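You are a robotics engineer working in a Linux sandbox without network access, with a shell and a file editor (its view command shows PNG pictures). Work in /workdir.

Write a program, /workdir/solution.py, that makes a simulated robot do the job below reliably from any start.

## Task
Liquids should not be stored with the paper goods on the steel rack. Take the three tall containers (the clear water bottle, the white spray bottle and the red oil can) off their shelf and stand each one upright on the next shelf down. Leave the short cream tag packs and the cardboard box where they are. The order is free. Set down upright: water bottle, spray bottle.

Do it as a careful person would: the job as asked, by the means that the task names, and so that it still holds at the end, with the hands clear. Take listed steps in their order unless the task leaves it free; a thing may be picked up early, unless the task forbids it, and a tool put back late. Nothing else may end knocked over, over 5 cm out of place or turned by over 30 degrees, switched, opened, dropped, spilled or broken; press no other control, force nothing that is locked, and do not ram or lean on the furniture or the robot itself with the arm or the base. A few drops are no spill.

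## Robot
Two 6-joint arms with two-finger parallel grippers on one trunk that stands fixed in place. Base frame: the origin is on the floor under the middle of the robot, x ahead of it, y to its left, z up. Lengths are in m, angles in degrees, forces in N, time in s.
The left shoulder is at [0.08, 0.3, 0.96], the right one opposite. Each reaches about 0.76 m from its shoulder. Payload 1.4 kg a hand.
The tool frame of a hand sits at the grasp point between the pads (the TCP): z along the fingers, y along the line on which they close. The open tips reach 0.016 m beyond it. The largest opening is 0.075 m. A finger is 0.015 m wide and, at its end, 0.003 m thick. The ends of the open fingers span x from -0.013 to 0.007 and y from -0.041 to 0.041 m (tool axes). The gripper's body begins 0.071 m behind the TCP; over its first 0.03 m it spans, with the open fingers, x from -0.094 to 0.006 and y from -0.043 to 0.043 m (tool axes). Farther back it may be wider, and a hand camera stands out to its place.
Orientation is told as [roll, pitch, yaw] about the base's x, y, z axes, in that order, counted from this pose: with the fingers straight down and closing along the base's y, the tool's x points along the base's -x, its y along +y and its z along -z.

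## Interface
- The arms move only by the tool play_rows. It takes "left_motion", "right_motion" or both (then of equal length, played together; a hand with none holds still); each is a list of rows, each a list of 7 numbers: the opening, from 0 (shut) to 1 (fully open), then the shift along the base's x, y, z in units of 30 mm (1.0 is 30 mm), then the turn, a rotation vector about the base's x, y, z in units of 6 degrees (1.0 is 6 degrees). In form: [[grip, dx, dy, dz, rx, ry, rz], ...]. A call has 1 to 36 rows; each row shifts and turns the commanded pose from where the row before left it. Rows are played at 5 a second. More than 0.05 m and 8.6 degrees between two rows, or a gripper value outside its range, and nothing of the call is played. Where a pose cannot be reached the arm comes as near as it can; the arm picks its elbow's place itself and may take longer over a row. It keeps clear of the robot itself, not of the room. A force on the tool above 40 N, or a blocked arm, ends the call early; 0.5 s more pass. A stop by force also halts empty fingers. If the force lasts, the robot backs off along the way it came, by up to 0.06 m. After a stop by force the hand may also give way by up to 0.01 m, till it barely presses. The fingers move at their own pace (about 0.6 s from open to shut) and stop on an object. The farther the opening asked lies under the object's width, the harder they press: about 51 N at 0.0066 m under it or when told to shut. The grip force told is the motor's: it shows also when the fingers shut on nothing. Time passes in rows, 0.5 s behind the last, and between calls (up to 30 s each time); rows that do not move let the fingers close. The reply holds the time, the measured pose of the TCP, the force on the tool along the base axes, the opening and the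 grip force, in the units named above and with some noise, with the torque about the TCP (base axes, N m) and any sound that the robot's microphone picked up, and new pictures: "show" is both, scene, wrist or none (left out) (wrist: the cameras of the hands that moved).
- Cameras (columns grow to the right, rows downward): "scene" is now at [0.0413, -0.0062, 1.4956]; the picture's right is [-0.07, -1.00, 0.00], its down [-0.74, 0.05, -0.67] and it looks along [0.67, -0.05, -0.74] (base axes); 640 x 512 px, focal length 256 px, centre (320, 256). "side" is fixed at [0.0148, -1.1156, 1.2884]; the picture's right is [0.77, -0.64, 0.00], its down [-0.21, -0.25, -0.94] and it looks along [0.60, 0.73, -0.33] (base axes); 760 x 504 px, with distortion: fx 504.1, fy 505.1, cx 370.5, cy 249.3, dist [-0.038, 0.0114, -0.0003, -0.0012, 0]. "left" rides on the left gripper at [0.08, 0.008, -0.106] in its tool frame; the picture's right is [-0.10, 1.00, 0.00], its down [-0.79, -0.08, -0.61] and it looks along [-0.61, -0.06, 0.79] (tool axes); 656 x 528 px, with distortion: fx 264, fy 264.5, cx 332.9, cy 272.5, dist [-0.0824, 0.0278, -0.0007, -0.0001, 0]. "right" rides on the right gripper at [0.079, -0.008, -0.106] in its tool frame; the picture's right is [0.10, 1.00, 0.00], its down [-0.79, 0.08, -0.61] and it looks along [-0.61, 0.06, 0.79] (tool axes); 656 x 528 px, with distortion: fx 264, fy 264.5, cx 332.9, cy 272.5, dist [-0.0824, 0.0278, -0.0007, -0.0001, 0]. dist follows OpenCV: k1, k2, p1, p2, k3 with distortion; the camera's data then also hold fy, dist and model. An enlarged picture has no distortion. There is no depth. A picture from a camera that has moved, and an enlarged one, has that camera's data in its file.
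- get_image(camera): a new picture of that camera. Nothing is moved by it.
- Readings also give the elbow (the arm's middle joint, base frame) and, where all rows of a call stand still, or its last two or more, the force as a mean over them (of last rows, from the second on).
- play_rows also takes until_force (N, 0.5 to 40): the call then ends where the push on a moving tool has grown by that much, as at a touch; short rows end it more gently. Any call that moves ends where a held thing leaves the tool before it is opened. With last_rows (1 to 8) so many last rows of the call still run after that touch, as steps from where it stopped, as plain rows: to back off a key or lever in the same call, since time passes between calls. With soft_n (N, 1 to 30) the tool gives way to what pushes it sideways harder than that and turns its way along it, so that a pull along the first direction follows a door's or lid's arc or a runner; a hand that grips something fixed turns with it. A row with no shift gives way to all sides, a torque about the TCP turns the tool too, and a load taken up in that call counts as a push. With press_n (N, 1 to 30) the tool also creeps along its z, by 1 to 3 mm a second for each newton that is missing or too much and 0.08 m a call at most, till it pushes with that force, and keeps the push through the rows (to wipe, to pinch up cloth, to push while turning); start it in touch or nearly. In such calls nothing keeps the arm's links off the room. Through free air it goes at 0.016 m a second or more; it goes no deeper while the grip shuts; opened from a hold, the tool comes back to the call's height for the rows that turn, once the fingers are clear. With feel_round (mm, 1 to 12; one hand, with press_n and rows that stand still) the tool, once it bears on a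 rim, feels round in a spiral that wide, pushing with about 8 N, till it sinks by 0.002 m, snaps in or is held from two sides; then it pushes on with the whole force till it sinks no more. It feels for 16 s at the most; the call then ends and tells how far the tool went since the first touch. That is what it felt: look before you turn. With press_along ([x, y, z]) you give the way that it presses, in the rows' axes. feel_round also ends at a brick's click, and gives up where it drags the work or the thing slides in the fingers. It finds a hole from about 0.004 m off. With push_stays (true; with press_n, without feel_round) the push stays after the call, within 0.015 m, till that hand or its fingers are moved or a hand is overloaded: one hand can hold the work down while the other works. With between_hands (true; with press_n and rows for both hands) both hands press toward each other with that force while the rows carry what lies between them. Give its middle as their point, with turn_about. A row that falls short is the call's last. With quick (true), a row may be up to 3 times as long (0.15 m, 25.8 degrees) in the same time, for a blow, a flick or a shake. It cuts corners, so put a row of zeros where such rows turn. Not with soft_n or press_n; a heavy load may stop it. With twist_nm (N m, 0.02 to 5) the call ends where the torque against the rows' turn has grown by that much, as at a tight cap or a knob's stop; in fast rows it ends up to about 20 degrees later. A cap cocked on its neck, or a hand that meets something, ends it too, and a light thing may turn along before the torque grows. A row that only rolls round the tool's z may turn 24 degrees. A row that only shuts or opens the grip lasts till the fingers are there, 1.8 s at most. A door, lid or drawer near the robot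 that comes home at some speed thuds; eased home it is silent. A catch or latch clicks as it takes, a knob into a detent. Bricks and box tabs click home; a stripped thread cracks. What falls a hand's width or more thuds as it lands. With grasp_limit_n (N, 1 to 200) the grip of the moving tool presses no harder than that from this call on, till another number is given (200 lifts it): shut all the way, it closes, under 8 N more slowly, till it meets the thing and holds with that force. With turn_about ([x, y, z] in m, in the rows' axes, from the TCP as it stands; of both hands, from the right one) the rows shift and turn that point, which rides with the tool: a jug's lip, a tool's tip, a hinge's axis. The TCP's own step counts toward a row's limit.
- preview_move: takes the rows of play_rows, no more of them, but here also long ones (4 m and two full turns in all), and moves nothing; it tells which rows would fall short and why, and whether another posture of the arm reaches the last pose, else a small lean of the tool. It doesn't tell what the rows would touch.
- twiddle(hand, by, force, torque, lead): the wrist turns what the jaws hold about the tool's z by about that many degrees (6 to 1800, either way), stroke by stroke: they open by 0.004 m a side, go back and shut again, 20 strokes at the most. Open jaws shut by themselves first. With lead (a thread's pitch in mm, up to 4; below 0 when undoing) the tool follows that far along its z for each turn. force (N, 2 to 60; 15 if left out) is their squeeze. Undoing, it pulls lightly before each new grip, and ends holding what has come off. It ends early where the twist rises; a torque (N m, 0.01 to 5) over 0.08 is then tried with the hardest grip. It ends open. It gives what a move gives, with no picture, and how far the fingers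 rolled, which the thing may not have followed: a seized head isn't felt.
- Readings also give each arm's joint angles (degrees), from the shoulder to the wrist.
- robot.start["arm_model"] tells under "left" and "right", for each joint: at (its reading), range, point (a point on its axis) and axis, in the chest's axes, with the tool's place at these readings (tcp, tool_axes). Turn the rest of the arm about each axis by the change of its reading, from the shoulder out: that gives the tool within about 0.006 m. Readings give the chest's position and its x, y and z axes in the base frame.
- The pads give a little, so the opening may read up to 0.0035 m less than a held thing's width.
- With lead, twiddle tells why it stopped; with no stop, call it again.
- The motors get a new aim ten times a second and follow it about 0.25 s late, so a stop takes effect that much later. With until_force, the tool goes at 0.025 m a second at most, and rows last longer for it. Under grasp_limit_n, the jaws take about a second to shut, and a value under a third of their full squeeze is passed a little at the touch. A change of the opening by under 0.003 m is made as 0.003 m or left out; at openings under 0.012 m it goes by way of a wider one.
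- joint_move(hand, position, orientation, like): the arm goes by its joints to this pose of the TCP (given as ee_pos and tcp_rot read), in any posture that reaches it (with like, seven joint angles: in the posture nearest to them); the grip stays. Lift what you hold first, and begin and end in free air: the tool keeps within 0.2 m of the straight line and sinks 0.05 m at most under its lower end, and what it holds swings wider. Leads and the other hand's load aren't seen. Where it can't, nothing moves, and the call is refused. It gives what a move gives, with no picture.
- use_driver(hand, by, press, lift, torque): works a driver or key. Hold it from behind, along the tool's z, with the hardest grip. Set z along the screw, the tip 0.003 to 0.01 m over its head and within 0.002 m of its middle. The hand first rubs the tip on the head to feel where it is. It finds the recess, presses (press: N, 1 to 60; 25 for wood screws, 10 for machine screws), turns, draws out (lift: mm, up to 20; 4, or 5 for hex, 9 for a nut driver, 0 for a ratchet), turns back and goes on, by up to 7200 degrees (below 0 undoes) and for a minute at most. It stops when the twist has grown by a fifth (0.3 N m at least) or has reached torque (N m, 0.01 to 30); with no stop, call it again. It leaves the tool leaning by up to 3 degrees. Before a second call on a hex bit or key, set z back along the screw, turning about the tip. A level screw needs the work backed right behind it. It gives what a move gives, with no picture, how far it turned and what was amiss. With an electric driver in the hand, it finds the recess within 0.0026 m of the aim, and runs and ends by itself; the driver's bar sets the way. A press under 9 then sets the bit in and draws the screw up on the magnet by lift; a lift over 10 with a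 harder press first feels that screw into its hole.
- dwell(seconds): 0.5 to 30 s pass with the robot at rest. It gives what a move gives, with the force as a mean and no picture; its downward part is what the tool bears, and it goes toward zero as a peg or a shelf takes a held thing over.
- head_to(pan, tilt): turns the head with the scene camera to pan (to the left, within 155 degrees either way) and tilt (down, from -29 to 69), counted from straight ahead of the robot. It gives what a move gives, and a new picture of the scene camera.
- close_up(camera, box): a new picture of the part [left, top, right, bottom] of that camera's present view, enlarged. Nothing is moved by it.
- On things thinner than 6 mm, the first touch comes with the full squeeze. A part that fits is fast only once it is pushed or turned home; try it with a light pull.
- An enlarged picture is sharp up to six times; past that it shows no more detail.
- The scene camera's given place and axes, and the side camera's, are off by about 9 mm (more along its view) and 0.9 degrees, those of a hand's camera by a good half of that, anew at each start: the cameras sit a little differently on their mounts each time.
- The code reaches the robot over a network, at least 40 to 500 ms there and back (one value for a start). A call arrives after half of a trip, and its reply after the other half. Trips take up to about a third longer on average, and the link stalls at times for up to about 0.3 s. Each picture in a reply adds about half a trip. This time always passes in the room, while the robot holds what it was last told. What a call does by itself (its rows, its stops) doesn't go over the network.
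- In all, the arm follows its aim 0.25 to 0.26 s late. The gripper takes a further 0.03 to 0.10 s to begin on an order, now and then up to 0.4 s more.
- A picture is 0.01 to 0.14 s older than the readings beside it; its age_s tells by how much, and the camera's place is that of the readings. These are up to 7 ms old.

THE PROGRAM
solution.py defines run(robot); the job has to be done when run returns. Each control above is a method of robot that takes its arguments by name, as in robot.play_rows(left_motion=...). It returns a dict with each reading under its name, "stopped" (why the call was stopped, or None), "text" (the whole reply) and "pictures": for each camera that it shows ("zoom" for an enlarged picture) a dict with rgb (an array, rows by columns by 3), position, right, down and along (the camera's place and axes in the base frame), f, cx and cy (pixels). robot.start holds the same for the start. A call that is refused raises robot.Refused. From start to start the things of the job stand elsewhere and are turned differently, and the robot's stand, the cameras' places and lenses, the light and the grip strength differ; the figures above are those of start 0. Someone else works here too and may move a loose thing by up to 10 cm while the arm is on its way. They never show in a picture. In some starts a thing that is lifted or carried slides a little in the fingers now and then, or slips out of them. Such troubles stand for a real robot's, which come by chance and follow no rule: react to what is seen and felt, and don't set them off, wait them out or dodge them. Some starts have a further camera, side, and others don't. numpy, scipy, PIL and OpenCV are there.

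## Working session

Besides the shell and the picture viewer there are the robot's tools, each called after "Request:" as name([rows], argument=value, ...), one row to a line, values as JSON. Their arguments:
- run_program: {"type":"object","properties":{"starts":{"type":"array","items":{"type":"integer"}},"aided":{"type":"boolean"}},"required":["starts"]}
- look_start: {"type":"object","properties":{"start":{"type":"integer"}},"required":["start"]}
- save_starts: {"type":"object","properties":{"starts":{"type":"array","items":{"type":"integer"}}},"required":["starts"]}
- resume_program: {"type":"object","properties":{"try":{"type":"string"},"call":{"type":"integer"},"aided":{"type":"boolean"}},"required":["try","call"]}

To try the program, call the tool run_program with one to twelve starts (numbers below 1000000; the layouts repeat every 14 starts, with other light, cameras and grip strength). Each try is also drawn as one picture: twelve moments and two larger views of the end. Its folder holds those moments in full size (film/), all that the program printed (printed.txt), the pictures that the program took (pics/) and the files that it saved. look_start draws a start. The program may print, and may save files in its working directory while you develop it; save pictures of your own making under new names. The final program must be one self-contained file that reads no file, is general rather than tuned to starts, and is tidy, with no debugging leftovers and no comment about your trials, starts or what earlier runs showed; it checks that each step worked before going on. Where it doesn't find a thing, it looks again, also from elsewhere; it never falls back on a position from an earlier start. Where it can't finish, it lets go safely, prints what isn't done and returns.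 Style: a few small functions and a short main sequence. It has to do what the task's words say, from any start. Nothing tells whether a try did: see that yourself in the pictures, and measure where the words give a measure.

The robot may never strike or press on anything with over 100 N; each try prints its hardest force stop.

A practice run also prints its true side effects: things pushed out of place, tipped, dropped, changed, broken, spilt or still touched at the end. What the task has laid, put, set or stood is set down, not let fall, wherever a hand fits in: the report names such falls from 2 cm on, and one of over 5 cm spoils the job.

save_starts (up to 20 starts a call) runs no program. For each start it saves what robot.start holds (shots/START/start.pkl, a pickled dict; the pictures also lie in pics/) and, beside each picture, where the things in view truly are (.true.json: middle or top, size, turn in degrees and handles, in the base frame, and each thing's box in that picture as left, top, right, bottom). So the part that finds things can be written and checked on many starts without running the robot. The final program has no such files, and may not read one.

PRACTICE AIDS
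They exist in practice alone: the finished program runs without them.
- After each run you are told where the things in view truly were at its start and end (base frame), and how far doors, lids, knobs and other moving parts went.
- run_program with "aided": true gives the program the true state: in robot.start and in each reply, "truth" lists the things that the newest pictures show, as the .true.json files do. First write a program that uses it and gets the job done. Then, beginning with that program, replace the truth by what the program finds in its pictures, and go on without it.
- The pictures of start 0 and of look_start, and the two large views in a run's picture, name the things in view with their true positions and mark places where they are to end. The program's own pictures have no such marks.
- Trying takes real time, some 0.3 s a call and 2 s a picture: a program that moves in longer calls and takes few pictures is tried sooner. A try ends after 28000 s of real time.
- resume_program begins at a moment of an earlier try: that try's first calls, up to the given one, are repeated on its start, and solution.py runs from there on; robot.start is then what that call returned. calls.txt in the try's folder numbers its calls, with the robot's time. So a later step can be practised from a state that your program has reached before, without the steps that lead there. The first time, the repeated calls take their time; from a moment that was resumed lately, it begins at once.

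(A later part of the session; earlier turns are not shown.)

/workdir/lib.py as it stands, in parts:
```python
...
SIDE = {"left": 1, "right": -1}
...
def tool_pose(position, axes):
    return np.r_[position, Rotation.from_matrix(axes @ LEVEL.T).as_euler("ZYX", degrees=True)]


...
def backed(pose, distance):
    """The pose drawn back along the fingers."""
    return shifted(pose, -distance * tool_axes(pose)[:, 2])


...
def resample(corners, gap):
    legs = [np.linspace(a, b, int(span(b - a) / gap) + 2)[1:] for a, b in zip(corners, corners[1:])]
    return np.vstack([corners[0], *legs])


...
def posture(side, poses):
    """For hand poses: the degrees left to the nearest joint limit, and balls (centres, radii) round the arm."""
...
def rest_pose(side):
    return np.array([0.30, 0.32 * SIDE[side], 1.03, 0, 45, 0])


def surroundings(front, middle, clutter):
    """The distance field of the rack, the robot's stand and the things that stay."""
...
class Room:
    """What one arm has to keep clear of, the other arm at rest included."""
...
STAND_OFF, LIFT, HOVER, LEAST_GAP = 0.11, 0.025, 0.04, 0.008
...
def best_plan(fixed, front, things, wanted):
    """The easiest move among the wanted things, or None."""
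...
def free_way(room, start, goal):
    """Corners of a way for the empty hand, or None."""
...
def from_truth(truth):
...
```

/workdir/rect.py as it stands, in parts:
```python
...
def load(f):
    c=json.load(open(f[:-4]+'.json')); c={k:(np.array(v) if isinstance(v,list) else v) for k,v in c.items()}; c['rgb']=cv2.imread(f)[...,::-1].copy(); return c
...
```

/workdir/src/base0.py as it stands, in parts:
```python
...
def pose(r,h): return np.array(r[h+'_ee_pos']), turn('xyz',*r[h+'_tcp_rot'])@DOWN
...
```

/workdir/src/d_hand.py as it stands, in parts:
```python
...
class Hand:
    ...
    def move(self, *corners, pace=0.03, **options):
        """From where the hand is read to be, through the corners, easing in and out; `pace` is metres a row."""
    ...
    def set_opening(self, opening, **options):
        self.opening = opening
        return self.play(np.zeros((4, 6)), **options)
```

View /workdir/runs/005_start4/film.png

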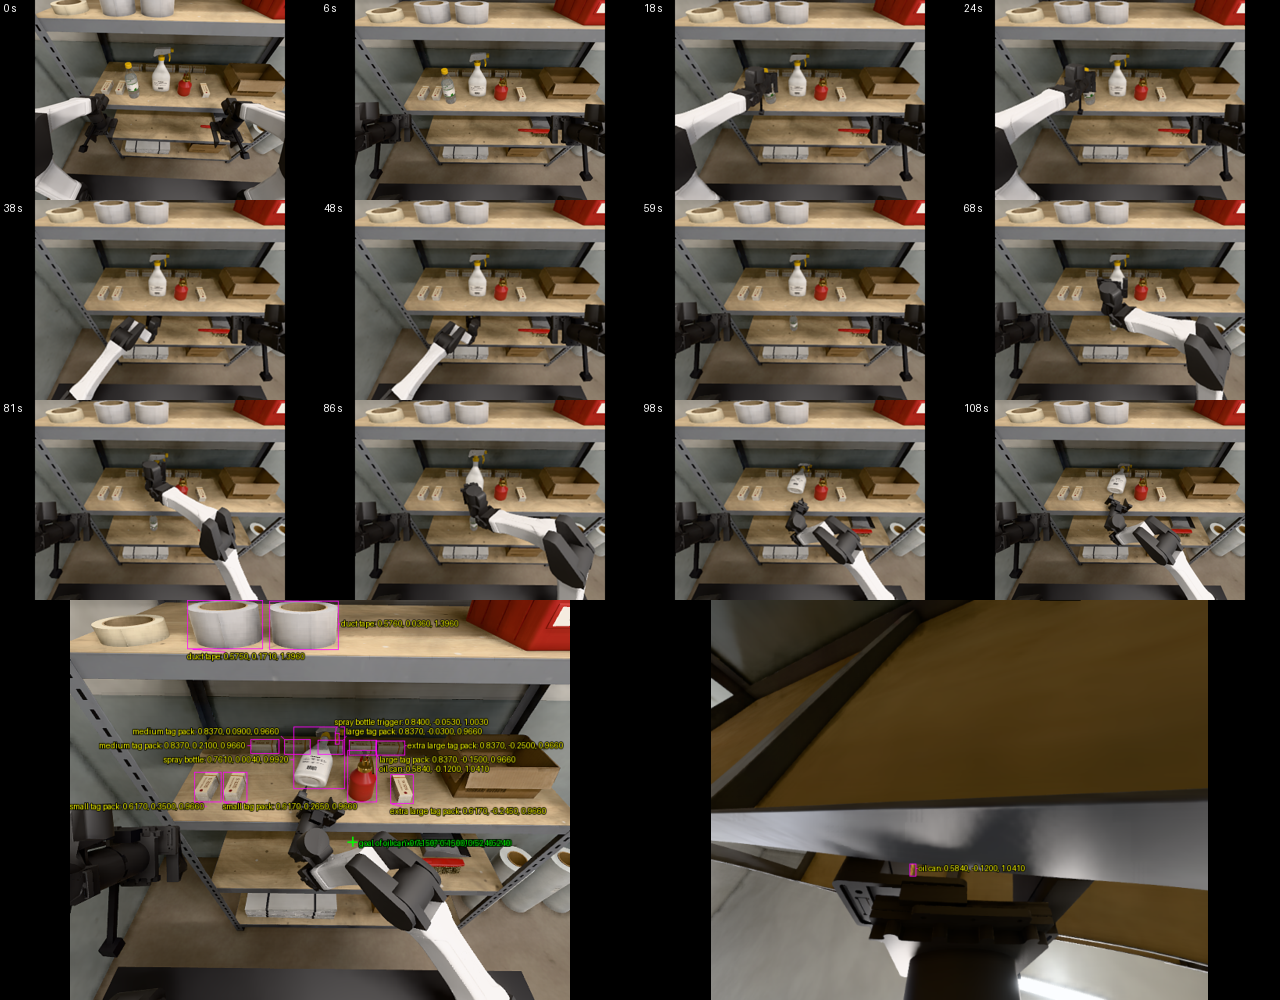

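```bash
cd /workdir; cat runs/005_start5/printed.txt | grep -v step | cut -c1-220; ls runs/005_start4/pics; cat mont.py
```

```text
spray bottle left Grip(point=(0.005, 0.135), widths=(0.035, 0.062), facing=180, leeway=25, pitches=(7, 3), cost=0.0) [  0.593  -0.018   1.083 -16.      7.      0.   ] cost 1.0
   standoff [  0.486   0.015   1.094 -15.808   7.099  -0.125] err [-1.9  2.1 -2.5  0.2  0.1 -0.1] w 0.0750 F [-2.6  3.4 -0.6] true c-tcp [115. -35. -11.] tilt 0 yaw 164.0
   near None [  0.545  -0.006   1.092 -15.809   6.398  -0.168] err [-0.9 -1.8  2.6  0.2 -0.6 -0.2] w 0.0750 F [-4.1  3.6 -1.9] true c-tcp [ 57. -14.  -9.] tilt 0 yaw 164.0
   at None [  0.594  -0.017   1.085 -16.107   6.999  -0.111] err [ 0.3  0.6  1.7 -0.1 -0.  -0.1] w 0.0750 F [-5.1  3.6 -1. ] true c-tcp [ 8. -3. -2.] tilt 0 yaw 164.0
   shut [  0.594  -0.019   1.084 -16.408   6.899  -0.133] err [ 0.7 -1.1  1.4 -0.4 -0.1 -0.1] w 0.0527 F [-3.   2.1 -0.5] true c-tcp [ 9.  1. -1.] tilt 0 yaw 164.0
   lift None [  0.593  -0.018   1.086 -16.226   9.762   0.862] err [ -0.7  -0.1 -21.8  -0.2   2.8   0.9] w 0.0527 F [-5.   2.9 -3.7] true c-tcp [ 8.  1. -2.] tilt 1 yaw 164.0
   carry stopped in row 13 (left hand): the arm was blocked; the commanded pose is now the measured one [  0.39    0.003   0.998 -52.75   28.801  -7.585] err [ -20.3   24.4 -116.1    0.    23.    -7.6] w 0.0527 F [ 0.4  
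   carry None [  0.405  -0.051   0.747 -76.135  10.626  -4.679] err [ 1.3 -0.7  8.2  0.6 -2.6 -4.7] w 0.0527 F [-2.2  1.3 -3. ] true c-tcp [11.  1. -1.] tilt 9 yaw 106.0
   carry stopped in row 17 (left hand): the arm was blocked; the commanded pose is now the measured one [ 0.615 -0.026  0.66  -3.269 11.316 16.355] err [-10.2   3.7 -39.   -3.3   4.3  16.4] w 0.0527 F [ 1.7 -1.7 -3.7] tr
   hover [ 0.615 -0.026  0.66  -3.171 11.288 16.374]  w 0.0527 F [ 1.8 -2.3 -2. ] 
   low [ 0.618 -0.022  0.661  1.089  9.609  3.437] err [-7.   7.5  1.9  1.1  2.6  3.4] w 0.0527 F [-2.7  1.3 -0.6] true c-tcp [10.  5. -1.] tilt 4 yaw -179.0
   down [ 0.632 -0.03   0.657  1.779  4.775 -0.495] err [ 6.6 -0.5 -1.5  1.8 -2.2 -0.5] w 0.0527 F [-7.6  5.5  6.8] true c-tcp [12.  6.  2.] tilt 0 yaw -177.0
   open [ 0.632 -0.032  0.657  1.167  4.63  -0.81 ] err [ 6.7 -1.5 -2.4  1.2 -2.4 -0.8] w 0.0748 F [-4.9  4.2  6.1] true c-tcp [12.  8.  2.] tilt 0 yaw -177.0
   back None [ 0.519 -0.032  0.654  0.889  5.094 -0.241]  w 0.0748 F [ 4.5 -2.3 -6.4] true c-tcp [125.   9.   5.] tilt 0 yaw -177.0
   rest None [ 0.301  0.316  1.037  0.081 44.386 -1.273]  w 0.0748 F [-2.4 -1.1 -4.3] 
water bottle left Grip(point=(0, 0.118), widths=(0.055, 0.069), facing=0, leeway=180, pitches=(18, 12, 7), cost=0.0) [ 0.669  0.084  1.066 -3.    18.     0.   ] cost 0.9
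   standoff [ 0.563  0.093  1.101 -3.121 18.1   -0.131] err [-1.7  3.2  1.5 -0.1  0.1 -0.1] w 0.0748 F [-6.4  3.7 -3.7] true c-tcp [106.  -9. -47.] tilt 0 yaw 123.0
   near None [ 0.621  0.084  1.086 -2.814 17.2   -0.093] err [-0.4 -2.9  4.4  0.2 -0.8 -0.1] w 0.0748 F [-8.   3.  -3.4] true c-tcp [ 48.   0. -32.] tilt 0 yaw 123.0
   at None [ 0.669  0.084  1.069 -2.825 17.599 -0.159] err [ 0.3 -0.4  2.7  0.2 -0.4 -0.2] w 0.0748 F [-7.2  2.7 -2.6] true c-tcp [ -0.   0. -15.] tilt 0 yaw 123.0
   shut [ 0.67   0.082  1.069 -2.968 17.495 -0.441] err [ 0.6 -1.7  3.2  0.  -0.5 -0.4] w 0.0588 F [-3.9  1.8 -0.1] true c-tcp [ -1.   1. -14.] tilt 1 yaw 123.0
   lift None [ 0.668  0.084  1.071 -2.778 20.489  0.673] err [ -1.4  -0.5 -20.5   0.2   2.5   0.7] w 0.0588 F [-7.7  2.8 -5.1] true c-tcp [ -2.   1. -14.] tilt 4 yaw 123.0
   carry None [  0.414   0.071   1.092 -62.542  18.5    -3.938] err [  2.5   5.8 -15.    0.2   2.9  -3.9] w 0.0580 F [ 1.4 -1.7 -4.5] true c-tcp [  2.   7. -15.] tilt 6 yaw 69.0
   carry None [ 0.416  0.057  0.8   -7.22  20.457  7.087] err [-11.1   6.9   7.3  -1.1   0.2   7.1] w 0.0575 F [-1.6  2.  -1.6] true c-tcp [ -0.  11. -15.] tilt 10 yaw 124.0
   carry None [ 0.62   0.172  0.677 15.446 17.998  0.292] err [-5.5 -7.7 -4.8  0.4 -0.   0.3] w 0.0575 F [-7.7  3.   2.8] true c-tcp [ -3.  -0. -24.] tilt 6 yaw 149.0
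   hover [ 0.62   0.172  0.677 15.441 17.898  0.258]  w 0.0575 F [-3.7  2.1  0.6] 
   low [ 0.623  0.181  0.661 16.059 18.297  0.364] err [-1.9  1.3 18.6  1.1  0.3  0.4] w 0.0575 F [-8.   2.   3.3] true c-tcp [ -3.  -0. -24.] tilt 6 yaw 150.0
   down [ 0.642  0.18   0.653 16.325 13.923 -2.25 ] err [16.9 -0.1 10.6  1.3 -4.1 -2.3] w 0.0578 F [-2.9 -0.3  5.6] true c-tcp [ -2.   0. -22.] tilt 1 yaw 151.0
   open [ 0.642  0.179  0.653 16.184 13.864 -2.596] err [17.1 -0.8 10.7  1.2 -4.1 -2.6] w 0.0745 F [-3.1  0.5  3.9] true c-tcp [ -3.   3. -23.] tilt 0 yaw 151.0
   back None [ 0.538  0.151  0.667 15.496 14.614 -2.367]  w 0.0745 F [ 2.6 -0.8 -4.1] true c-tcp [101.  31. -37.] tilt 0 yaw 151.0
   rest None [ 0.302  0.316  1.035 -0.734 44.19  -1.07 ]  w 0.0745 F [ 0.4 -1.2 -2.5] 
oil can right Grip(point=(0.003, 0.105), widths=(0.031, 0.046), facing=180, leeway=12, pitches=(28, 24, 20), cost=0.0) [ 0.556 -0.129  1.053  1.    28.     0.   ] cost 1.5
   standoff [ 0.458 -0.132  1.103  0.987 28.2   -0.054] err [-1.1 -0.7 -1.1 -0.   0.2 -0.1] w 0.0750 F [3.4 1.5 2.1] true c-tcp [126.   3. -62.] tilt 0 yaw -179.0
   near None [ 0.509 -0.129  1.075  0.773 28.3   -0.108] err [-3.3  1.2 -1.  -0.2  0.3 -0.1] w 0.0750 F [-3.6 -1.9 -2. ] true c-tcp [ 75.   0. -34.] tilt 0 yaw -179.0
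   at None [ 0.556 -0.13   1.055  0.786 28.3   -0.054] err [ 0.4 -0.1  1.7 -0.2  0.3 -0.1] w 0.0750 F [-4.8 -2.4 -1.3] true c-tcp [ 28.   1. -14.] tilt 0 yaw -179.0
   shut [ 0.559 -0.13   1.058  1.05  27.199  0.206] err [ 3.3 -0.   5.4  0.  -0.8  0.2] w 0.0389 F [-4.4 -1.1  0.6] true c-tcp [ 26.   4. -17.] tilt 0 yaw -179.0
   lift None [ 0.552 -0.131  1.061  0.518 30.184 -1.047] err [ -4.1  -1.8 -17.4  -0.5   2.2  -1. ] w 0.0389 F [-4.8 -2.5 -4.1] true c-tcp [ 24.   1. -20.] tilt 3 yaw -179.0
   carry None [ 0.361 -0.143  1.04  48.865 30.923  3.488] err [-0.7 -1.6 -6.7  0.7  2.5  3.5] w 0.0389 F [ 3.   2.2 -1.9] true c-tcp [ 15.  22. -20.] tilt 5 yaw -133.0
   carry None [ 0.388 -0.189  0.757 54.729 25.08   1.03 ] err [-6.5 -0.3  6.8  0.2 -1.   1. ] w 0.0389 F [-1.1 -1.2  0.9] true c-tcp [ 18.  24. -19.] tilt 1 yaw -126.0
   carry None [ 0.589 -0.21   0.663 -0.034 29.358 -4.707] err [-5.7 -0.1 -6.2 -0.   1.4 -4.7] w 0.0384 F [-1.8 -2.2 -0.5] true c-tcp [ 27.   0. -23.] tilt 5 yaw -176.0
   hover [ 0.59  -0.21   0.663 -0.134 29.358 -4.707]  w 0.0384 F [-3.  -1.  -0.3] 
   low [ 0.592 -0.209  0.645 -0.314 28.897 -0.442] err [-3.2  1.2 16.  -0.3  0.9 -0.4] w 0.0384 F [-2.9 -1.3  0. ] true c-tcp [ 26.   3. -23.] tilt 2 yaw -178.0
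   down [ 0.615 -0.205  0.637 -0.164 22.791  0.672] err [19.8  4.9  8.1 -0.2 -5.2  0.7] w 0.0384 F [-5.7 -0.4  8.1] true c-tcp [ 28.   2. -20.] tilt 0 yaw -178.0
   open [ 0.615 -0.204  0.638 -0.073 22.792  0.63 ] err [20.1  5.6  8.9 -0.1 -5.2  0.6] w 0.0750 F [0.3 0.3 0. ] true c-tcp [ 28.   2. -21.] tilt 0 yaw -178.0
   back None [ 0.508 -0.208  0.665 -0.154 24.291  0.677]  w 0.0750 F [ 0.9 -0.8 -4. ] true c-tcp [135.   6. -48.] tilt 0 yaw -178.0
   rest None [ 0.303 -0.318  1.034 -0.621 44.1    0.194]  w 0.0750 F [-1.5  1.4 -4.5] 
000_left.json
000_left.png
000_right.json
000_right.png
000_scene.json
000_scene.png
000_side.json
000_side.png
004_scene.json
004_scene.png
007_left.json
007_left.png
010_left.json
010_left.png
013_left.json
013_left.png
015_left.json
015_left.png
019_left.json
019_left.png
021_left.json
021_left.png
024_left.json
024_left.png
026_left.json
026_left.png
030_left.json
030_left.png
040_left.json
040_left.png
043_left.json
043_left.png
046_left.json
046_left.png
049_scene.json
049_scene.png
052_right.json
052_right.png
055_right.json
055_right.png
058_right.json
058_right.png
060_right.json
060_right.png
064_right.json
064_right.png
066_right.json
066_right.png
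069_right.json
069_right.png
071_right.json
071_right.png
075_right.json
075_right.png
086_right.json
086_right.png
088_right.json
088_right.png
090_right.json
090_right.png
import sys,cv2,numpy as np
def mont(files,out,cols=3,scale=1.0,crop=None):
    ims=[]
    for f in files:
        im=cv2.imread(f) if isinstance(f,str) else f
        if crop: im=im[crop[1]:crop[3],crop[0]:crop[2]]
        ims.append(cv2.resize(im,None,fx=scale,fy=scale,interpolation=cv2.INTER_CUBIC if scale>1 else cv2.INTER_AREA))
    h=max(i.shape[0] for i in ims);w=max(i.shape[1] for i in ims)
    rows=(len(ims)+cols-1)//cols
    M=np.zeros((rows*h,cols*w,3),np.uint8)
    for k,i in enumerate(ims): M[k//cols*h:k//cols*h+i.shape[0],k%cols*w:k%cols*w+i.shape[1]]=i
    cv2.imwrite(out,M)
if __name__=='__main__':
    mont(sys.argv[4:],sys.argv[1],int(sys.argv[2]),float(sys.argv[3]))
```

View /workdir/runs/005_start5/film.png

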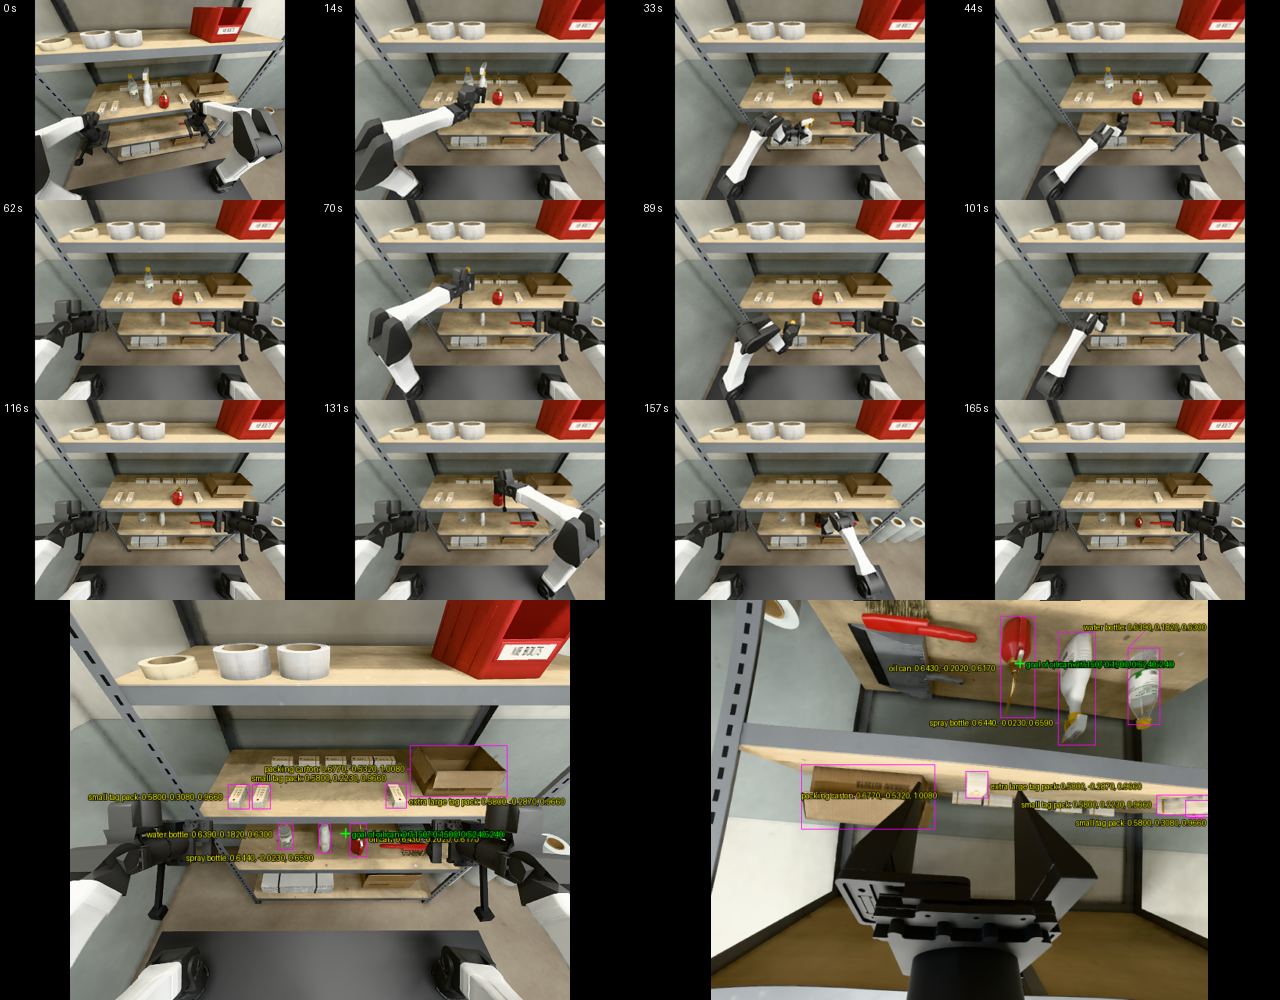

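```bash
cd /workdir; head -30 runs/005_start5/calls.txt; ls runs/005_start5 runs/005_start5/film; cat t2.py
```

```text
1 2.5 s play_rows
2 5.0 s play_rows
3 6.3 s head_to
4 13.7 s play_rows
5 14.0 s get_image
6 15.2 s play_rows
7 17.1 s play_rows
8 17.4 s get_image
9 19.6 s play_rows
10 19.8 s get_image
11 21.7 s play_rows
12 21.9 s get_image
13 23.6 s play_rows
14 24.9 s dwell
15 25.1 s get_image
16 29.0 s play_rows
17 29.2 s get_image
18 33.1 s play_rows
19 33.3 s get_image
20 38.0 s play_rows
21 38.2 s get_image
22 39.7 s dwell
23 42.8 s play_rows
24 43.1 s get_image
25 44.1 s play_rows
26 45.1 s play_rows
27 46.0 s play_rows
28 46.9 s play_rows
29 47.8 s play_rows
30 48.8 s play_rows
runs/005_start5:
calls.txt
film
film.png
log.pkl
pics
printed.txt
solution.py

runs/005_start5/film:
00_0s.png
01_14s.png
02_33s.png
03_44s.png
04_62s.png
05_70s.png
06_89s.png
07_101s.png
08_116s.png
09_131s.png
10_157s.png
11_165s.png
from lib import *
import json,time,sys
np.set_printoptions(linewidth=250,precision=3,suppress=True)
for st in map(int,sys.argv[1:]):
    front,mid,things,cl=from_truth(json.load(open(f'shots/{st}/pics/000_scene.true.json'))['things'])
    t0=time.time(); F=surroundings(front,mid,cl); print('start',st,'field %.1f'%(time.time()-t0))
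    for _ in range(3):
        t0=time.time()
        p=best_plan(F,front,things,[t for t in things if t.foot[2]>.9])
        if p is None: print('   NONE',[(t.kind.name,t.foot,t.yaw) for t in things if t.foot[2]>.9]); break
        room=Room(p.side,F,tuple(things)); o=room.without(p.thing.kind)
        held=p.thing.seen_from(p.grasp[:3],tool_axes(p.grasp))
        cc=o.clearance(resample(p.carry,.008),held.at(held.kind.points))
        end=shifted(p.carry[-1],-UP*HOVER)
        w=free_way(room,rest_pose(p.side),backed(p.grasp,STAND_OFF))
        things=list(o.things)+[held.moved(end[:3],tool_axes(end))]
        room2=Room(p.side,F,tuple(things))
        w2=free_way(room2,backed(end,STAND_OFF),rest_pose(p.side))
        g=lambda r,w:-1 if w is None else r.clearance(resample(w,.008)).min()*1000
        print('  %-12s %-5s cost %.1f z%.3f'%(p.thing.kind.name,p.side,p.cost,p.grip.point[1]),p.grasp[[0,1,3,4]],'gap %.0f carry %.0f'%(1000*o.clearance(p.grasp[None])[0],1000*cc.min()),'tilt %.0f'%np.ptp(p.carry[:,4]),'->',end[[0,1,3]],'ways %.0f %.0f'%(g(room,w),g(room2,w2)),'%.1fs'%(time.time()-t0))
```

```bash
cd /workdir; cat > t3.py <<'E'
from lib import *
import json
np.set_printoptions(linewidth=250,precision=3,suppress=True)
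front,mid,things,cl=from_truth(json.load(open(f'shots/5/pics/000_scene.true.json'))['things'])
F=surroundings(front,mid,cl)
p=best_plan(F,front,things,things)
print(p.side,p.grasp); print(p.carry)
P=resample(p.carry,.03)
sp,c,r=posture(p.side,P)
for a,b,cc in zip(P,sp,c): print(a,'%.0f'%b,cc[0],cc[7])
import pickle; pickle.dump(p.carry,open('v/carry5.pkl','wb'))
E
python3 t3.py; cat kin0.py | head -60
```

```text
left [  0.593  -0.018   1.083 -16.      7.      0.   ]
[[  0.593  -0.018   1.108 -16.      7.      0.   ]
 [  0.534   0.011   1.149 -22.092   6.177   0.   ]
 [  0.41   -0.021   1.114 -52.751   5.754   0.   ]
 [  0.404  -0.05    0.738 -76.697  13.245   0.   ]
 [  0.643  -0.029   0.701 -13.632   4.636   0.   ]
 [  0.625  -0.03    0.699   0.      7.      0.   ]]
[  0.593  -0.018   1.108 -16.      7.      0.   ] 39 [0.176 0.217 1.214] [0.44  0.026 1.172]
[  0.574  -0.008   1.122 -18.031   6.726   0.   ] 46 [0.157 0.231 1.225] [0.422 0.041 1.185]
[  0.554   0.001   1.135 -20.061   6.451   0.   ] 52 [0.138 0.245 1.233] [0.403 0.056 1.197]
[  0.534   0.011   1.149 -22.092   6.177   0.   ] 57 [0.119 0.258 1.239] [0.386 0.071 1.21 ]
[  0.51    0.004   1.142 -28.224   6.092   0.   ] 67 [0.103 0.269 1.242] [0.368 0.08  1.203]
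[  0.485  -0.002   1.135 -34.356   6.008   0.   ] 70 [0.089 0.279 1.244] [0.352 0.089 1.196]
[  0.46   -0.008   1.128 -40.488   5.923   0.   ] 65 [0.076 0.288 1.244] [0.338 0.096 1.189]
[  0.435  -0.015   1.121 -46.619   5.839   0.   ] 61 [0.065 0.296 1.244] [0.324 0.102 1.182]
[  0.41   -0.021   1.114 -52.751   5.754   0.   ] 57 [0.056 0.303 1.243] [0.313 0.107 1.175]
[  0.41   -0.023   1.086 -54.593   6.331   0.   ] 52 [0.063 0.297 1.244] [0.317 0.108 1.148]
[  0.409  -0.026   1.057 -56.435   6.907   0.   ] 49 [0.074 0.29  1.244] [0.321 0.108 1.12 ]
[  0.409  -0.028   1.028 -58.277   7.483   0.   ] 45 [0.086 0.281 1.244] [0.325 0.108 1.093]
[  0.408  -0.03    0.999 -60.119   8.059   0.   ] 43 [0.102 0.27  1.242] [0.329 0.107 1.066]
[  0.408  -0.032   0.97  -61.961   8.635   0.   ] 41 [0.12  0.258 1.239] [0.334 0.107 1.038]
[  0.407  -0.035   0.941 -63.803   9.211   0.   ] 37 [0.14  0.244 1.232] [0.338 0.106 1.011]
[  0.407  -0.037   0.912 -65.645   9.788   0.   ] 31 [0.161 0.23  1.223] [0.342 0.106 0.984]
[  0.406  -0.039   0.883 -67.487  10.364   0.   ] 27 [0.183 0.216 1.211] [0.347 0.105 0.956]
[  0.406  -0.041   0.854 -69.329  10.94    0.   ] 22 [0.204 0.203 1.195] [0.351 0.104 0.929]
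[  0.405  -0.044   0.825 -71.171  11.516   0.   ] 19 [0.223 0.191 1.176] [0.356 0.102 0.901]
[  0.405  -0.046   0.796 -73.013  12.092   0.   ] 16 [0.241 0.18  1.156] [0.36  0.101 0.874]
[  0.404  -0.048   0.767 -74.855  12.668   0.   ] 14 [0.256 0.171 1.133] [0.365 0.099 0.847]
[  0.404  -0.05    0.738 -76.697  13.245   0.   ] 13 [0.269 0.163 1.11 ] [0.369 0.097 0.819]
[  0.431  -0.048   0.734 -69.69   12.288   0.   ] 11 [0.275 0.162 1.099] [0.377 0.096 0.813]
[  0.457  -0.046   0.73  -62.682  11.332   0.   ] 10 [0.28  0.16  1.089] [0.386 0.092 0.806]
[  0.484  -0.043   0.726 -55.675  10.375   0.   ] 10 [0.283 0.157 1.078] [0.396 0.085 0.799]
[  0.51   -0.041   0.722 -48.668   9.418   0.   ] 10 [0.286 0.154 1.067] [0.407 0.077 0.792]
[  0.537  -0.038   0.717 -41.661   8.462   0.   ] 12 [0.289 0.151 1.055] [0.419 0.067 0.785]
[  0.564  -0.036   0.713 -34.654   7.505   0.   ] 14 [0.291 0.148 1.041] [0.433 0.054 0.779]
[  0.59   -0.034   0.709 -27.647   6.549   0.   ] 18 [0.293 0.144 1.025] [0.448 0.041 0.772]
[  0.617  -0.031   0.705 -20.639   5.592   0.   ] 22 [0.294 0.142 1.006] [0.466 0.026 0.765]
[  0.643  -0.029   0.701 -13.632   4.636   0.   ] 24 [0.295 0.14  0.981] [0.486 0.009 0.758]
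[ 0.634 -0.029  0.7   -6.816  5.818  0.   ] 24 [0.287 0.13  0.984] [ 0.474 -0.01   0.76 ]
[ 0.625 -0.03   0.699  0.     7.     0.   ] 23 [0.28  0.121 0.985] [ 0.465 -0.03   0.763]
import pickle,numpy as np
from scipy.spatial.transform import Rotation as Rot
np.set_printoptions(precision=4,suppress=True)
def fk(m,q):
    P=[np.array(p,float) for p in m['point']]; A=[np.array(a,float) for a in m['axis']]
    t=np.array(m['tcp']); R=np.array(m['tool_axes']).T
    for i in range(7):
        if np.linalg.norm(A[i])<.5: continue
        r=Rot.from_rotvec(A[i]/np.linalg.norm(A[i])*np.radians(q[i]-m['at'][i])).as_matrix()
        for j in range(i+1,7):
            P[j]=P[i]+r@(P[j]-P[i]); A[j]=r@A[j]
        t=P[i]+r@(t-P[i]); R=r@R
    return P,A,t,R
for st in (0,5,9):
  s=pickle.load(open(f'shots/{st}/start.pkl','rb'))
  for h in ('left','right'):
    P,A,t,R=fk(s['arm_model'][h],[0,0,0,90,0,90,0])
    print(h);print(np.array(P).T);print(np.array(A).T);print(t);print(R)
  break
```

```bash
cd /workdir; cat > src/e3.py <<'E'
np.set_printoptions(linewidth=250,precision=3,suppress=True)
def run(robot):
    r=robot.dwell(seconds=.5); robot.start.update(r)
    h=Hand(robot,'left'); h.opening=0
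    C=np.array([[0.593,-0.018,1.108,-16.,7.,0.],[0.534,0.011,1.149,-22.092,6.177,0.],[0.41,-0.021,1.114,-52.751,5.754,0.],[0.404,-0.05,0.738,-76.697,13.245,0.],[0.643,-0.029,0.701,-13.632,4.636,0.]])
    orig=h.play
    def play(steps,**o):
        r=None
        for k in range(0,len(steps),3):
            r=orig(steps[k:k+3],**o)
            print(h.pose,r['left_joint angles'],h.force,r['left_wrist_torque'],r['stopped'])
        return r
    h.play=play
    h.move(C[1],C[2],pace=.025)
    print('down')
    h.move(C[3],pace=.025)
    print('in')
    h.move(C[4],pace=.025)
E
cat lib.py src/d_hand.py src/e3.py > solution.py
```

```text
(no output)
```

Request:
resume_program(try="005_start5", call=15, aided=true)

```text
start 5: the program ran to its end; ended at 49 s after 16 calls; force stops 0; side effects: spray tipped; spray is still touched; picture: runs/006_start5/film.png
truly, at the start (base frame, m): water bottle middle [0.669, 0.084, 1.054], turned 123.0 degrees; fourth rack shelf top [0.715, -0.15, 0.524], turned -90.0 degrees; spray bottle middle [0.602, -0.02, 1.083], turned 164.0 degrees; oil can middle [0.584, -0.129, 1.041], turned -179.0 degrees; small tag pack middle [0.58, 0.308, 0.966], turned -4.0 degrees; extra large tag pack middle [0.58, -0.287, 0.966], turned 3.0 degrees; small tag pack middle [0.58, 0.223, 0.966], turned -3.0 degrees
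truly, at the end (base frame, m): water bottle middle [0.669, 0.084, 1.054], turned 123.0 degrees; fourth rack shelf top [0.715, -0.15, 0.524], turned -90.0 degrees; spray bottle middle [0.458, 0.031, 0.5], turned 154.0 degrees; oil can middle [0.584, -0.129, 1.041], turned -179.0 degrees; spray bottle trigger middle [0.536, -0.003, 0.546], turned to 0.4 degrees (shut 0.0, open 20.0); extra large tag pack middle [0.58, -0.287, 0.966], turned 3.0 degrees; blank card bundle middle [0.68, 0.144, 0.2], turned -89.0 degrees; blank card bundle middle [0.68, 0.147, 0.16], turned -90.0 degrees; packing carton middle [0.677, -0.532, 1.008], turned -90.0 degrees; cardboard box left flap middle [0.68, -0.281, 0.273], turned to 7.0 degrees (shut -90.0, open 60.0)
truly, parts that move: spray bottle trigger turns from 0 (shut) to 20 (open) degrees: -0 at the start, -0 to 0.4 on the way, 0.4 at the end; cardboard box left flap turns from -90 (shut) to 60 (open) degrees: 7 at the start, 7 to 7 on the way, 7 at the end
[  0.573  -0.009   1.089 -17.664  11.42    1.36 ] [35.7, 23.8, 0.0, 84.7, -6.5, 107.6, 2.3] [ 7.1 -6.2 -2.5] [-0.2, -0.28, 0.03] None
[  0.524   0.008   1.093 -23.59   15.424   1.55 ] [35.5, 13.1, 0.0, 94.8, -2.1, 101.4, 1.7] [ 6.8 -5.7 -4. ] [-0.09, -0.13, 0.03] None
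[  0.466  -0.      1.091 -37.964  13.389  -0.548] [35.8, 2.4, 0.0, 109.1, -8.1, 88.0, 0.1] [ 7.4 -5.4 -2.5] [-0.02, -0.18, 0.13] None
[  0.393   0.005   0.998 -51.518  28.928  -7.038] [36.8, -0.4, 0.0, 120.4, -0.2, 77.2, -0.2] [-0.1  0.8 -7.2] [-0.26, -0.21, -0.01] stopped in row 3 (left hand): the arm was blocked; the commanded pose is now the measured one
[  0.393   0.005   0.997 -51.596  29.035  -6.543] [36.9, -0.4, 0.0, 120.6, -0.2, 77.1, -0.7] [ 3.5 -1.9 -4.7] [-0.07, 0.02, 0.11] None
down
[  0.37    0.017   0.921 -56.256  36.617 -10.118] [36.4, 4.4, 0.0, 128.4, -4.5, 74.2, -2.0] [ 0.7 -0.4 -5.7] [-0.17, -0.15, 0.0] stopped in row 3 (left hand): the arm was blocked; the commanded pose is now the measured one
[  0.375   0.003   0.86  -61.858  32.013  -8.9  ] [35.5, 16.5, 0.0, 134.7, -26.3, 67.9, -5.8] [ 1.1 -1.5 -3.1] [0.0, -0.04, 0.09] None
[  0.374  -0.007   0.792 -67.878  28.438  -8.579] [34.7, 33.7, 0.0, 136.0, -46.8, 61.2, -8.8] [-6.   2.  -1.8] [0.1, -0.05, 0.11] None
[  0.379  -0.023   0.73  -73.553  23.511  -7.452] [33.8, 52.7, 0.0, 129.5, -62.7, 54.1, -10.9] [-1.4  0.8 -4.1] [0.07, 0.02, 0.14] None
[  0.383  -0.031   0.699 -76.419  20.978  -7.114] [33.4, 62.1, 0.0, 123.8, -68.1, 50.4, -11.4] [-2.1  1.  -3.9] [-0.01, 0.01, 0.09] None
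in
[  0.412  -0.03    0.694 -69.548  19.685  -5.462] [32.6, 65.2, 0.0, 120.3, -71.4, 55.4, -8.8] [-3.2  2.4 -2.2] [-0.04, -0.23, -0.02] None
[  0.445  -0.007   0.634 -54.789  28.557  -5.846] [32.5, 72.7, 0.0, 112.0, -64.3, 70.6, -5.2] [-0.4  0.2 -5.6] [-0.18, -0.25, -0.02] stopped in row 3 (left hand): the arm was blocked; the commanded pose is now the measured one
[  0.442   0.003   0.569 -46.79   38.938  -8.444] [34.5, 80.8, 0.0, 102.2, -53.5, 80.5, 0.7] [-0.8  0.8 -6. ] [-0.28, -0.23, 0.0] stopped in row 3 (left hand): the arm was blocked; the commanded pose is now the measured one
[  0.427   0.023   0.504 -37.425  51.12   -7.363] [36.1, 89.2, 0.0, 91.1, -39.2, 89.2, 6.3] [-0.6  0.  -5.5] [-0.29, -0.2, 0.0] stopped in row 3 (left hand): the arm was blocked; the commanded pose is now the measured one
[  0.447   0.027   0.5   -27.37   50.439  -2.908] [36.2, 91.1, 0.0, 86.3, -36.6, 95.6, 9.8] [-13.8   6.8   6.1] [-0.43, -1.23, 0.05] None
```

```bash
cd /workdir; cat > src/e4.py <<'E'
import pickle
np.set_printoptions(linewidth=250,precision=3,suppress=True)
LOG=[]
class H(Hand):
    def __init__(s,robot,side):
        super().__init__(robot,side); s.ap=s.pose[:3].copy(); s.aR=s.axes.copy(); s.tag=''
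    def play(s,steps,**o):
        for st in steps:
            s.ap=s.ap+np.array(st[:3])*.03; s.aR=Rotation.from_rotvec(np.array(st[3:])*6,degrees=True).as_matrix()@s.aR
        r=super().play(steps,**o)
        aim=tool_pose(s.ap,s.aR)
        LOG.append(dict(tag=s.tag,side=s.side,aim=aim,pose=s.pose.copy(),q=r[s.side+'_joint angles'],F=s.force,stopped=r['stopped'],w=s.width))
        print(s.tag,s.pose,'err',np.round((s.pose-aim)*[1e3,1e3,1e3,1,1,1],1),'|%.0f|'%(1e3*np.linalg.norm((s.pose-aim)[:3])),r[s.side+'_joint angles'],s.force,r['stopped'])
        if r['stopped']: print(r['text']); s.ap=s.pose[:3].copy(); s.aR=s.axes.copy()
        return r
def run(robot):
    hands={s:H(robot,s) for s in SIDE}
    for h in hands.values(): h.move(rest_pose(h.side))
    front,mid,things,cl=from_truth(robot.start['truth'])
    F=surroundings(front,mid,cl)
    p=best_plan(F,front,things,things)
    h=hands[p.side]; room=Room(p.side,F,tuple(things)); g=p.grasp
    h.move(*free_way(room,h.pose,backed(g,STAND_OFF))[1:],pace=.035)
    h.move(backed(g,.05),pace=.015); h.move(g,pace=.012); h.set_opening(0)
    h.tag='lift'
    for i in range(9):
        h.play([[0,0,.005/.03,0,-1/6,0]]*2)
    h.tag='back'
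    for i in range(10):
        h.play([[-.01/.03,0,0,0,0,-2/6]]*2)
    h.tag='still'
    h.play(np.zeros((8,6)))
    h.tag='yaw'
    for i in range(5):
        h.play([[0,0,0,0,0,3/6]]*2)
    pickle.dump((LOG,robot.start['arm_model']),open('log.pkl','wb'))
E
cat lib.py src/d_hand.py src/e4.py > solution.py
```

```text
(no output)
```

Request:
run_program(starts=[5], aided=true)

```text
start 5: the program ran to its end; ended at 49 s after 31 calls; force stops 0; side effects: spray is still touched; picture: runs/007_start5/film.png
truly, at the start (base frame, m): water bottle middle [0.669, 0.084, 1.054], turned 123.0 degrees; fourth rack shelf top [0.715, -0.15, 0.524], turned -90.0 degrees; spray bottle middle [0.602, -0.02, 1.083], turned 164.0 degrees; oil can middle [0.584, -0.129, 1.041], turned -179.0 degrees; small tag pack middle [0.58, 0.308, 0.966], turned -4.0 degrees; extra large tag pack middle [0.58, -0.287, 0.966], turned 3.0 degrees; small tag pack middle [0.58, 0.223, 0.966], turned -3.0 degrees
truly, at the end (base frame, m): water bottle middle [0.669, 0.084, 1.054], turned 123.0 degrees; fourth rack shelf top [0.715, -0.15, 0.524], turned -90.0 degrees; spray bottle middle [0.379, 0.01, 0.96], turned 153.0 degrees; oil can middle [0.584, -0.129, 1.041], turned -179.0 degrees; spray bottle trigger middle [0.426, -0.029, 1.036], turned to -0.0 degrees (shut 0.0, open 20.0); extra large tag pack middle [0.58, -0.287, 0.966], turned 3.0 degrees; small tag pack middle [0.58, 0.223, 0.966], turned -3.0 degrees; small tag pack middle [0.58, 0.308, 0.966], turned -4.0 degrees; lid middle [0.669, 0.084, 1.158], turned 123.0 degrees; medium tag pack middle [0.8, 0.048, 0.966], turned -90.0 degrees; large tag pack middle [0.8, -0.072, 0.966], turned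 -90.0 degrees; packing carton middle [0.677, -0.532, 1.008], turned -90.0 degrees
truly, parts that move: spray bottle trigger turns from 0 (shut) to 20 (open) degrees: -0 at the start, -0 to -0 on the way, -0 at the end
, 83.6, -7.8] [ 7.5 -5.4 -0.6] None
back [  0.44   -0.018   1.094 -47.113   2.735   7.84 ] err [  8.4   5.5 -11.7   2.1   2.    0.5] |15| [37.4, -0.6, 0.0, 121.7, -28.3, 80.4, -8.3] [ 4.5 -2.8 -1.8] None
back [  0.385   0.005   0.971 -53.565  26.995   0.56 ] err [ -26.7   28.  -135.    -0.4   26.3   -6.7] |140| [37.8, -0.2, 0.0, 128.3, -10.1, 75.9, -7.9] [ 0.6 -0.2 -4.3] stopped in row 2 (left hand): the arm was blocked; the commanded pose is now the measured one
clock: 39.6
left_ee_pos: [0.3846, 0.0048, 0.9708]
left_tcp_rot: [1.1, -63.0, -54.8]
left_wrist_force: [0.6, -0.2, -4.3]
left_wrist_torque: [-0.15, -0.08, -0.06]
left_width: 0.0485
left_gripper_force: 57.0
left_joint angles: [37.8, -0.2, 0.0, 128.3, -10.1, 75.9, -7.9]
left_elbow: [0.075, 0.2879, 1.224]
right_ee_pos: [0.3, -0.3201, 1.0291]
right_tcp_rot: [0.2, -44.1, -0.1]
right_wrist_force: [0.6, 0.9, 0.1]
right_wrist_torque: [0.0, 0.03, 0.01]
right_width: 0.075
right_gripper_force: 0.0
right_joint angles: [-7.5, -36.9, 0.0, 126.5, 46.5, 84.6, -5.4]
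right_elbow: [-0.077, -0.2819, 1.1708]
left joints allow a turn about the tool's z of: [110.0, -120.0]
chest position: [0.0001, 0.0001, 0.9599]
chest axes: [[1.0, 0.0, -0.0001], [0.0, 1.0, 0.0], [0.0001, 0.0, 1.0]]
head pan, tilt: [-9.5, 43.6]
stops so far: 2
stopped in row 2 (left hand): the arm was blocked; the commanded pose is now the measured one
back [  0.371   0.004   0.97  -56.53   26.398   0.298] err [ 6.9 -0.7 -0.5  1.  -0.6 -0.3] |7| [38.1, -2.1, 0.0, 130.7, -11.0, 73.5, -8.7] [ 4.4 -3.1 -5.4] None
still [  0.371   0.004   0.971 -56.53   26.398   0.298] err [ 6.6 -0.7 -0.3  1.  -0.6 -0.3] |7| [38.1, -2.1, 0.0, 130.7, -11.0, 73.5, -8.7] [ 4.9 -1.6 -6.9] None
yaw [  0.369   0.005   0.969 -51.055  27.113   2.258] err [ 4.8 -0.1 -2.1  0.5  0.1  1.7] |5| [40.9, -3.0, 0.0, 131.5, -11.1, 81.0, -6.9] [ 7.9 -4.9 -6.8] None
yaw [  0.369   0.004   0.968 -44.681  27.097   4.228] err [ 4.7 -1.1 -2.5  0.9  0.1  3.7] |5| [44.0, -3.1, 0.0, 131.9, -11.7, 89.4, -4.6] [ 3.5 -3.3 -7.6] None
yaw [  0.368   0.004   0.969 -38.724  26.958   6.153] err [ 3.7 -1.1 -2.   0.8 -0.   5.6] |4| [47.0, -3.0, 0.0, 131.8, -11.7, 97.4, -2.4] [ 1.4 -0.3 -7.5] None
yaw [  0.367   0.005   0.97  -32.741  26.323   7.511] err [ 2.6  0.3 -0.6  0.8 -0.7  7. ] |3| [49.6, -2.9, 0.0, 131.7, -11.5, 105.1, 0.2] [ 1.1  1.3 -9.2] None
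yaw [  0.367   0.004   0.976 -26.676  24.798   8.737] err [ 2.2 -0.6  5.3  0.9 -2.2  8.2] |6| [52.6, -2.2, 0.0, 130.5, -11.1, 113.4, 2.8] [-2.1  4.9 -8.4] None
```

```bash
cd /workdir; grep -E '^(lift|back| \[)' runs/007_start5/printed.txt | cut -c1-230
```

```text
 [ 0.299  0.32   1.03   0.927 45.399  0.304] err [-1.2 -0.1  0.4  0.4  0.3 -0.1] |1| [-6.8, -37.6, 0.0, 126.8, 46.4, 85.9, -4.5] [ 0.8 -1.3  2.5] None
 [ 0.3   -0.32   1.029  0.332 45.999  0.311] err [ 0.   0.1 -1.  -0.2  0.7 -0.1] |1| [-7.5, -36.8, 0.0, 126.5, 46.6, 84.6, -5.4] [ 1.1  0.1 -1.7] None
 [  0.486   0.015   1.093 -16.166   7.18    0.543] err [-3.1  2.5 -2.5  0.1  0.4  0.2] |5| [41.4, 5.4, 0.0, 110.9, -18.3, 115.0, 2.8] [-2.9  2.6 -0.8] None
 [  0.546  -0.005   1.094 -16.013   6.095  -0.235] err [-2.7  1.   2.2  0.1 -0.5 -0. ] |4| [38.2, 17.8, 0.0, 96.9, -18.0, 112.1, 2.7] [-5.6  4.  -1.5] None
 [  0.593  -0.017   1.084 -15.816   6.695  -0.27 ] err [-2.9  1.4  3.6  0.3 -0.8 -0.3] |5| [35.8, 28.2, 0.0, 83.9, -15.0, 109.8, 2.7] [-8.7  5.8 -3.1] None
 [  0.593  -0.019   1.084 -16.405   7.2    -0.076] err [-2.9 -0.5  3.  -0.3 -0.3 -0.1] |4| [35.7, 28.4, 0.0, 83.2, -13.9, 109.2, 2.6] [-4.7  3.8 -0.3] None
lift [  0.593  -0.02    1.085 -16.381   7.093   0.311] err [-3.1 -1.2 -6.1 -0.4  1.6 -0.3] |7| [35.9, 28.3, 0.0, 83.1, -14.0, 109.3, 2.2] [-1.8  1.8  0.5] None
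lift [  0.593  -0.02    1.085 -16.565   6.673   0.598] err [ -3.5  -1.6 -15.5  -0.6   3.1  -0.5] |16| [35.9, 28.3, 0.0, 83.4, -14.6, 109.3, 1.8] [ 2.7 -1.9  0.5] None
lift [  0.593  -0.021   1.086 -16.728   6.05    1.358] err [ -3.6  -2.8 -24.7  -0.8   4.4  -0.3] |25| [36.1, 28.3, 0.0, 83.8, -15.6, 109.2, 0.8] [ 1.2 -0.2  0.5] None
lift [  0.592  -0.022   1.087 -16.884   5.35    2.491] err [ -4.2  -4.  -33.6  -1.    5.6   0.3] |34| [36.3, 28.3, 0.0, 84.3, -16.9, 109.3, -0.6] [ 1.5 -2.1  0.2] None
lift [  0.591  -0.024   1.088 -17.126   5.046   3.942] err [ -5.   -5.  -43.2  -1.2   7.2   1.2] |44| [36.6, 28.3, 0.0, 84.5, -17.5, 109.4, -2.2] [-1.9  1.2 -2.2] None
lift [  0.592  -0.023   1.089 -17.106   4.372   5.082] err [ -4.6  -4.4 -51.8  -1.1   8.4   1.8] |52| [36.6, 28.2, 0.0, 85.0, -18.6, 109.5, -3.5] [ 5.  -4.1 -0.6] None
lift [  0.591  -0.023   1.086 -17.259   4.512   6.122] err [ -4.8  -4.7 -65.   -1.2  10.5   2.2] |65| [36.7, 28.4, 0.0, 85.3, -18.9, 109.4, -4.5] [-0.3  0.8 -0.4] stopped in row 2 (left hand): the arm was blocked; the commanded po
lift [  0.591  -0.024   1.087 -17.356   4.419   6.312] err [-0.5 -0.7 -9.1 -0.1  1.8 -0.4] |9| [36.8, 28.4, 0.0, 85.2, -18.9, 109.5, -4.8] [-0.2  0.6  0.3] None
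lift [  0.591  -0.024   1.087 -17.455   3.877   7.231] err [ -0.4  -1.2 -18.6  -0.3   3.2  -0.1] |19| [36.9, 28.4, 0.0, 85.7, -19.9, 109.4, -5.8] [ 1.1 -1.8  0.1] None
back [  0.575  -0.023   1.088 -20.6     3.039   7.512] err [  3.2   0.5 -17.7   0.6   2.3   0.2] |18| [37.0, 24.6, 0.0, 91.9, -23.3, 106.3, -6.6] [ 7.9 -6.2  0.8] None
back [  0.554  -0.022   1.088 -24.389   3.14    7.687] err [  3.1   1.5 -17.5   0.8   2.4   0.4] |18| [37.1, 20.4, 0.0, 97.7, -24.8, 102.8, -7.0] [ 9.2 -7.  -0.1] None
back [  0.536  -0.02    1.088 -27.968   3.406   7.792] err [  4.4   3.1 -17.9   1.2   2.7   0.5] |19| [37.1, 16.5, 0.0, 102.7, -25.8, 99.1, -7.2] [ 4.9 -3.3  0.9] None
back [  0.515  -0.019   1.088 -31.675   3.339   7.712] err [  4.2   4.  -17.7   1.5   2.6   0.4] |19| [37.2, 12.7, 0.0, 107.6, -27.0, 95.5, -7.4] [ 7.9 -6.  -0.3] None
back [  0.495  -0.02    1.099 -36.185   1.753   7.499] err [ 4.1  3.2 -7.1  1.   1.1  0.2] |9| [37.2, 8.6, 0.0, 111.6, -28.4, 91.0, -7.4] [ 4.3 -3.5  0.5] None
back [  0.477  -0.02    1.099 -39.885   1.705   7.715] err [ 5.8  3.1 -6.3  1.3  1.   0.4] |9| [37.3, 5.5, 0.0, 115.0, -28.8, 87.5, -7.8] [ 6.4 -3.4 -1.6] None
back [  0.458  -0.02    1.098 -43.771   1.919   7.665] err [ 6.2  3.6 -7.7  1.4  1.2  0.4] |11| [37.4, 2.3, 0.0, 118.5, -28.9, 83.6, -7.8] [ 7.5 -5.4 -0.6] None
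back [  0.44   -0.018   1.094 -47.113   2.735   7.84 ] err [  8.4   5.5 -11.7   2.1   2.    0.5] |15| [37.4, -0.6, 0.0, 121.7, -28.3, 80.4, -8.3] [ 4.5 -2.8 -1.8] None
back [  0.385   0.005   0.971 -53.565  26.995   0.56 ] err [ -26.7   28.  -135.    -0.4   26.3   -6.7] |140| [37.8, -0.2, 0.0, 128.3, -10.1, 75.9, -7.9] [ 0.6 -0.2 -4.3] stopped in row 2 (left hand): the arm was blocked; the comma
back [  0.371   0.004   0.97  -56.53   26.398   0.298] err [ 6.9 -0.7 -0.5  1.  -0.6 -0.3] |7| [38.1, -2.1, 0.0, 130.7, -11.0, 73.5, -8.7] [ 4.4 -3.1 -5.4] None
```

```bash
cd /workdir; head -12 runs/007_start5/calls.txt; cat > src/e5.py <<'E'
import pickle
np.set_printoptions(linewidth=250,precision=3,suppress=True)
def show(h,r,tag):
    t=[t for t in r.get('truth',[]) if t['name']=='spray bottle']
    print(tag,r['clock'],h.pose,r['left_joint angles'],h.force,r['left_wrist_torque'],r['stopped'], t and (t[0]['centre'],t[0]['tilt']))
def run(robot):
    r=robot.dwell(seconds=.5); robot.start.update(r)
    h=Hand(robot,'left'); h.opening=0; show(h,r,'start')
    ax=np.array([np.sin(np.radians(16)),np.cos(np.radians(16)),0])
    up=np.r_[0,0,.010/.03,-ax*1.3/6]
    rows=[up]*12+[np.zeros(6)]*10+[-up]*10
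    r=h.play(rows,show='wrist'); show(h,r,'a'); print(r['text'])
    print(robot.preview_move(left_motion=[[0,0,0,0,0,0,0]])['text'])
E
cat lib.py src/d_hand.py src/e5.py > solution.py
```

```text
1 2.5 s play_rows
2 5.0 s play_rows
3 12.2 s play_rows
4 14.3 s play_rows
5 16.4 s play_rows
6 18.1 s play_rows
7 19.3 s play_rows
8 20.4 s play_rows
9 21.5 s play_rows
10 22.6 s play_rows
11 23.8 s play_rows
12 24.9 s play_rows
```

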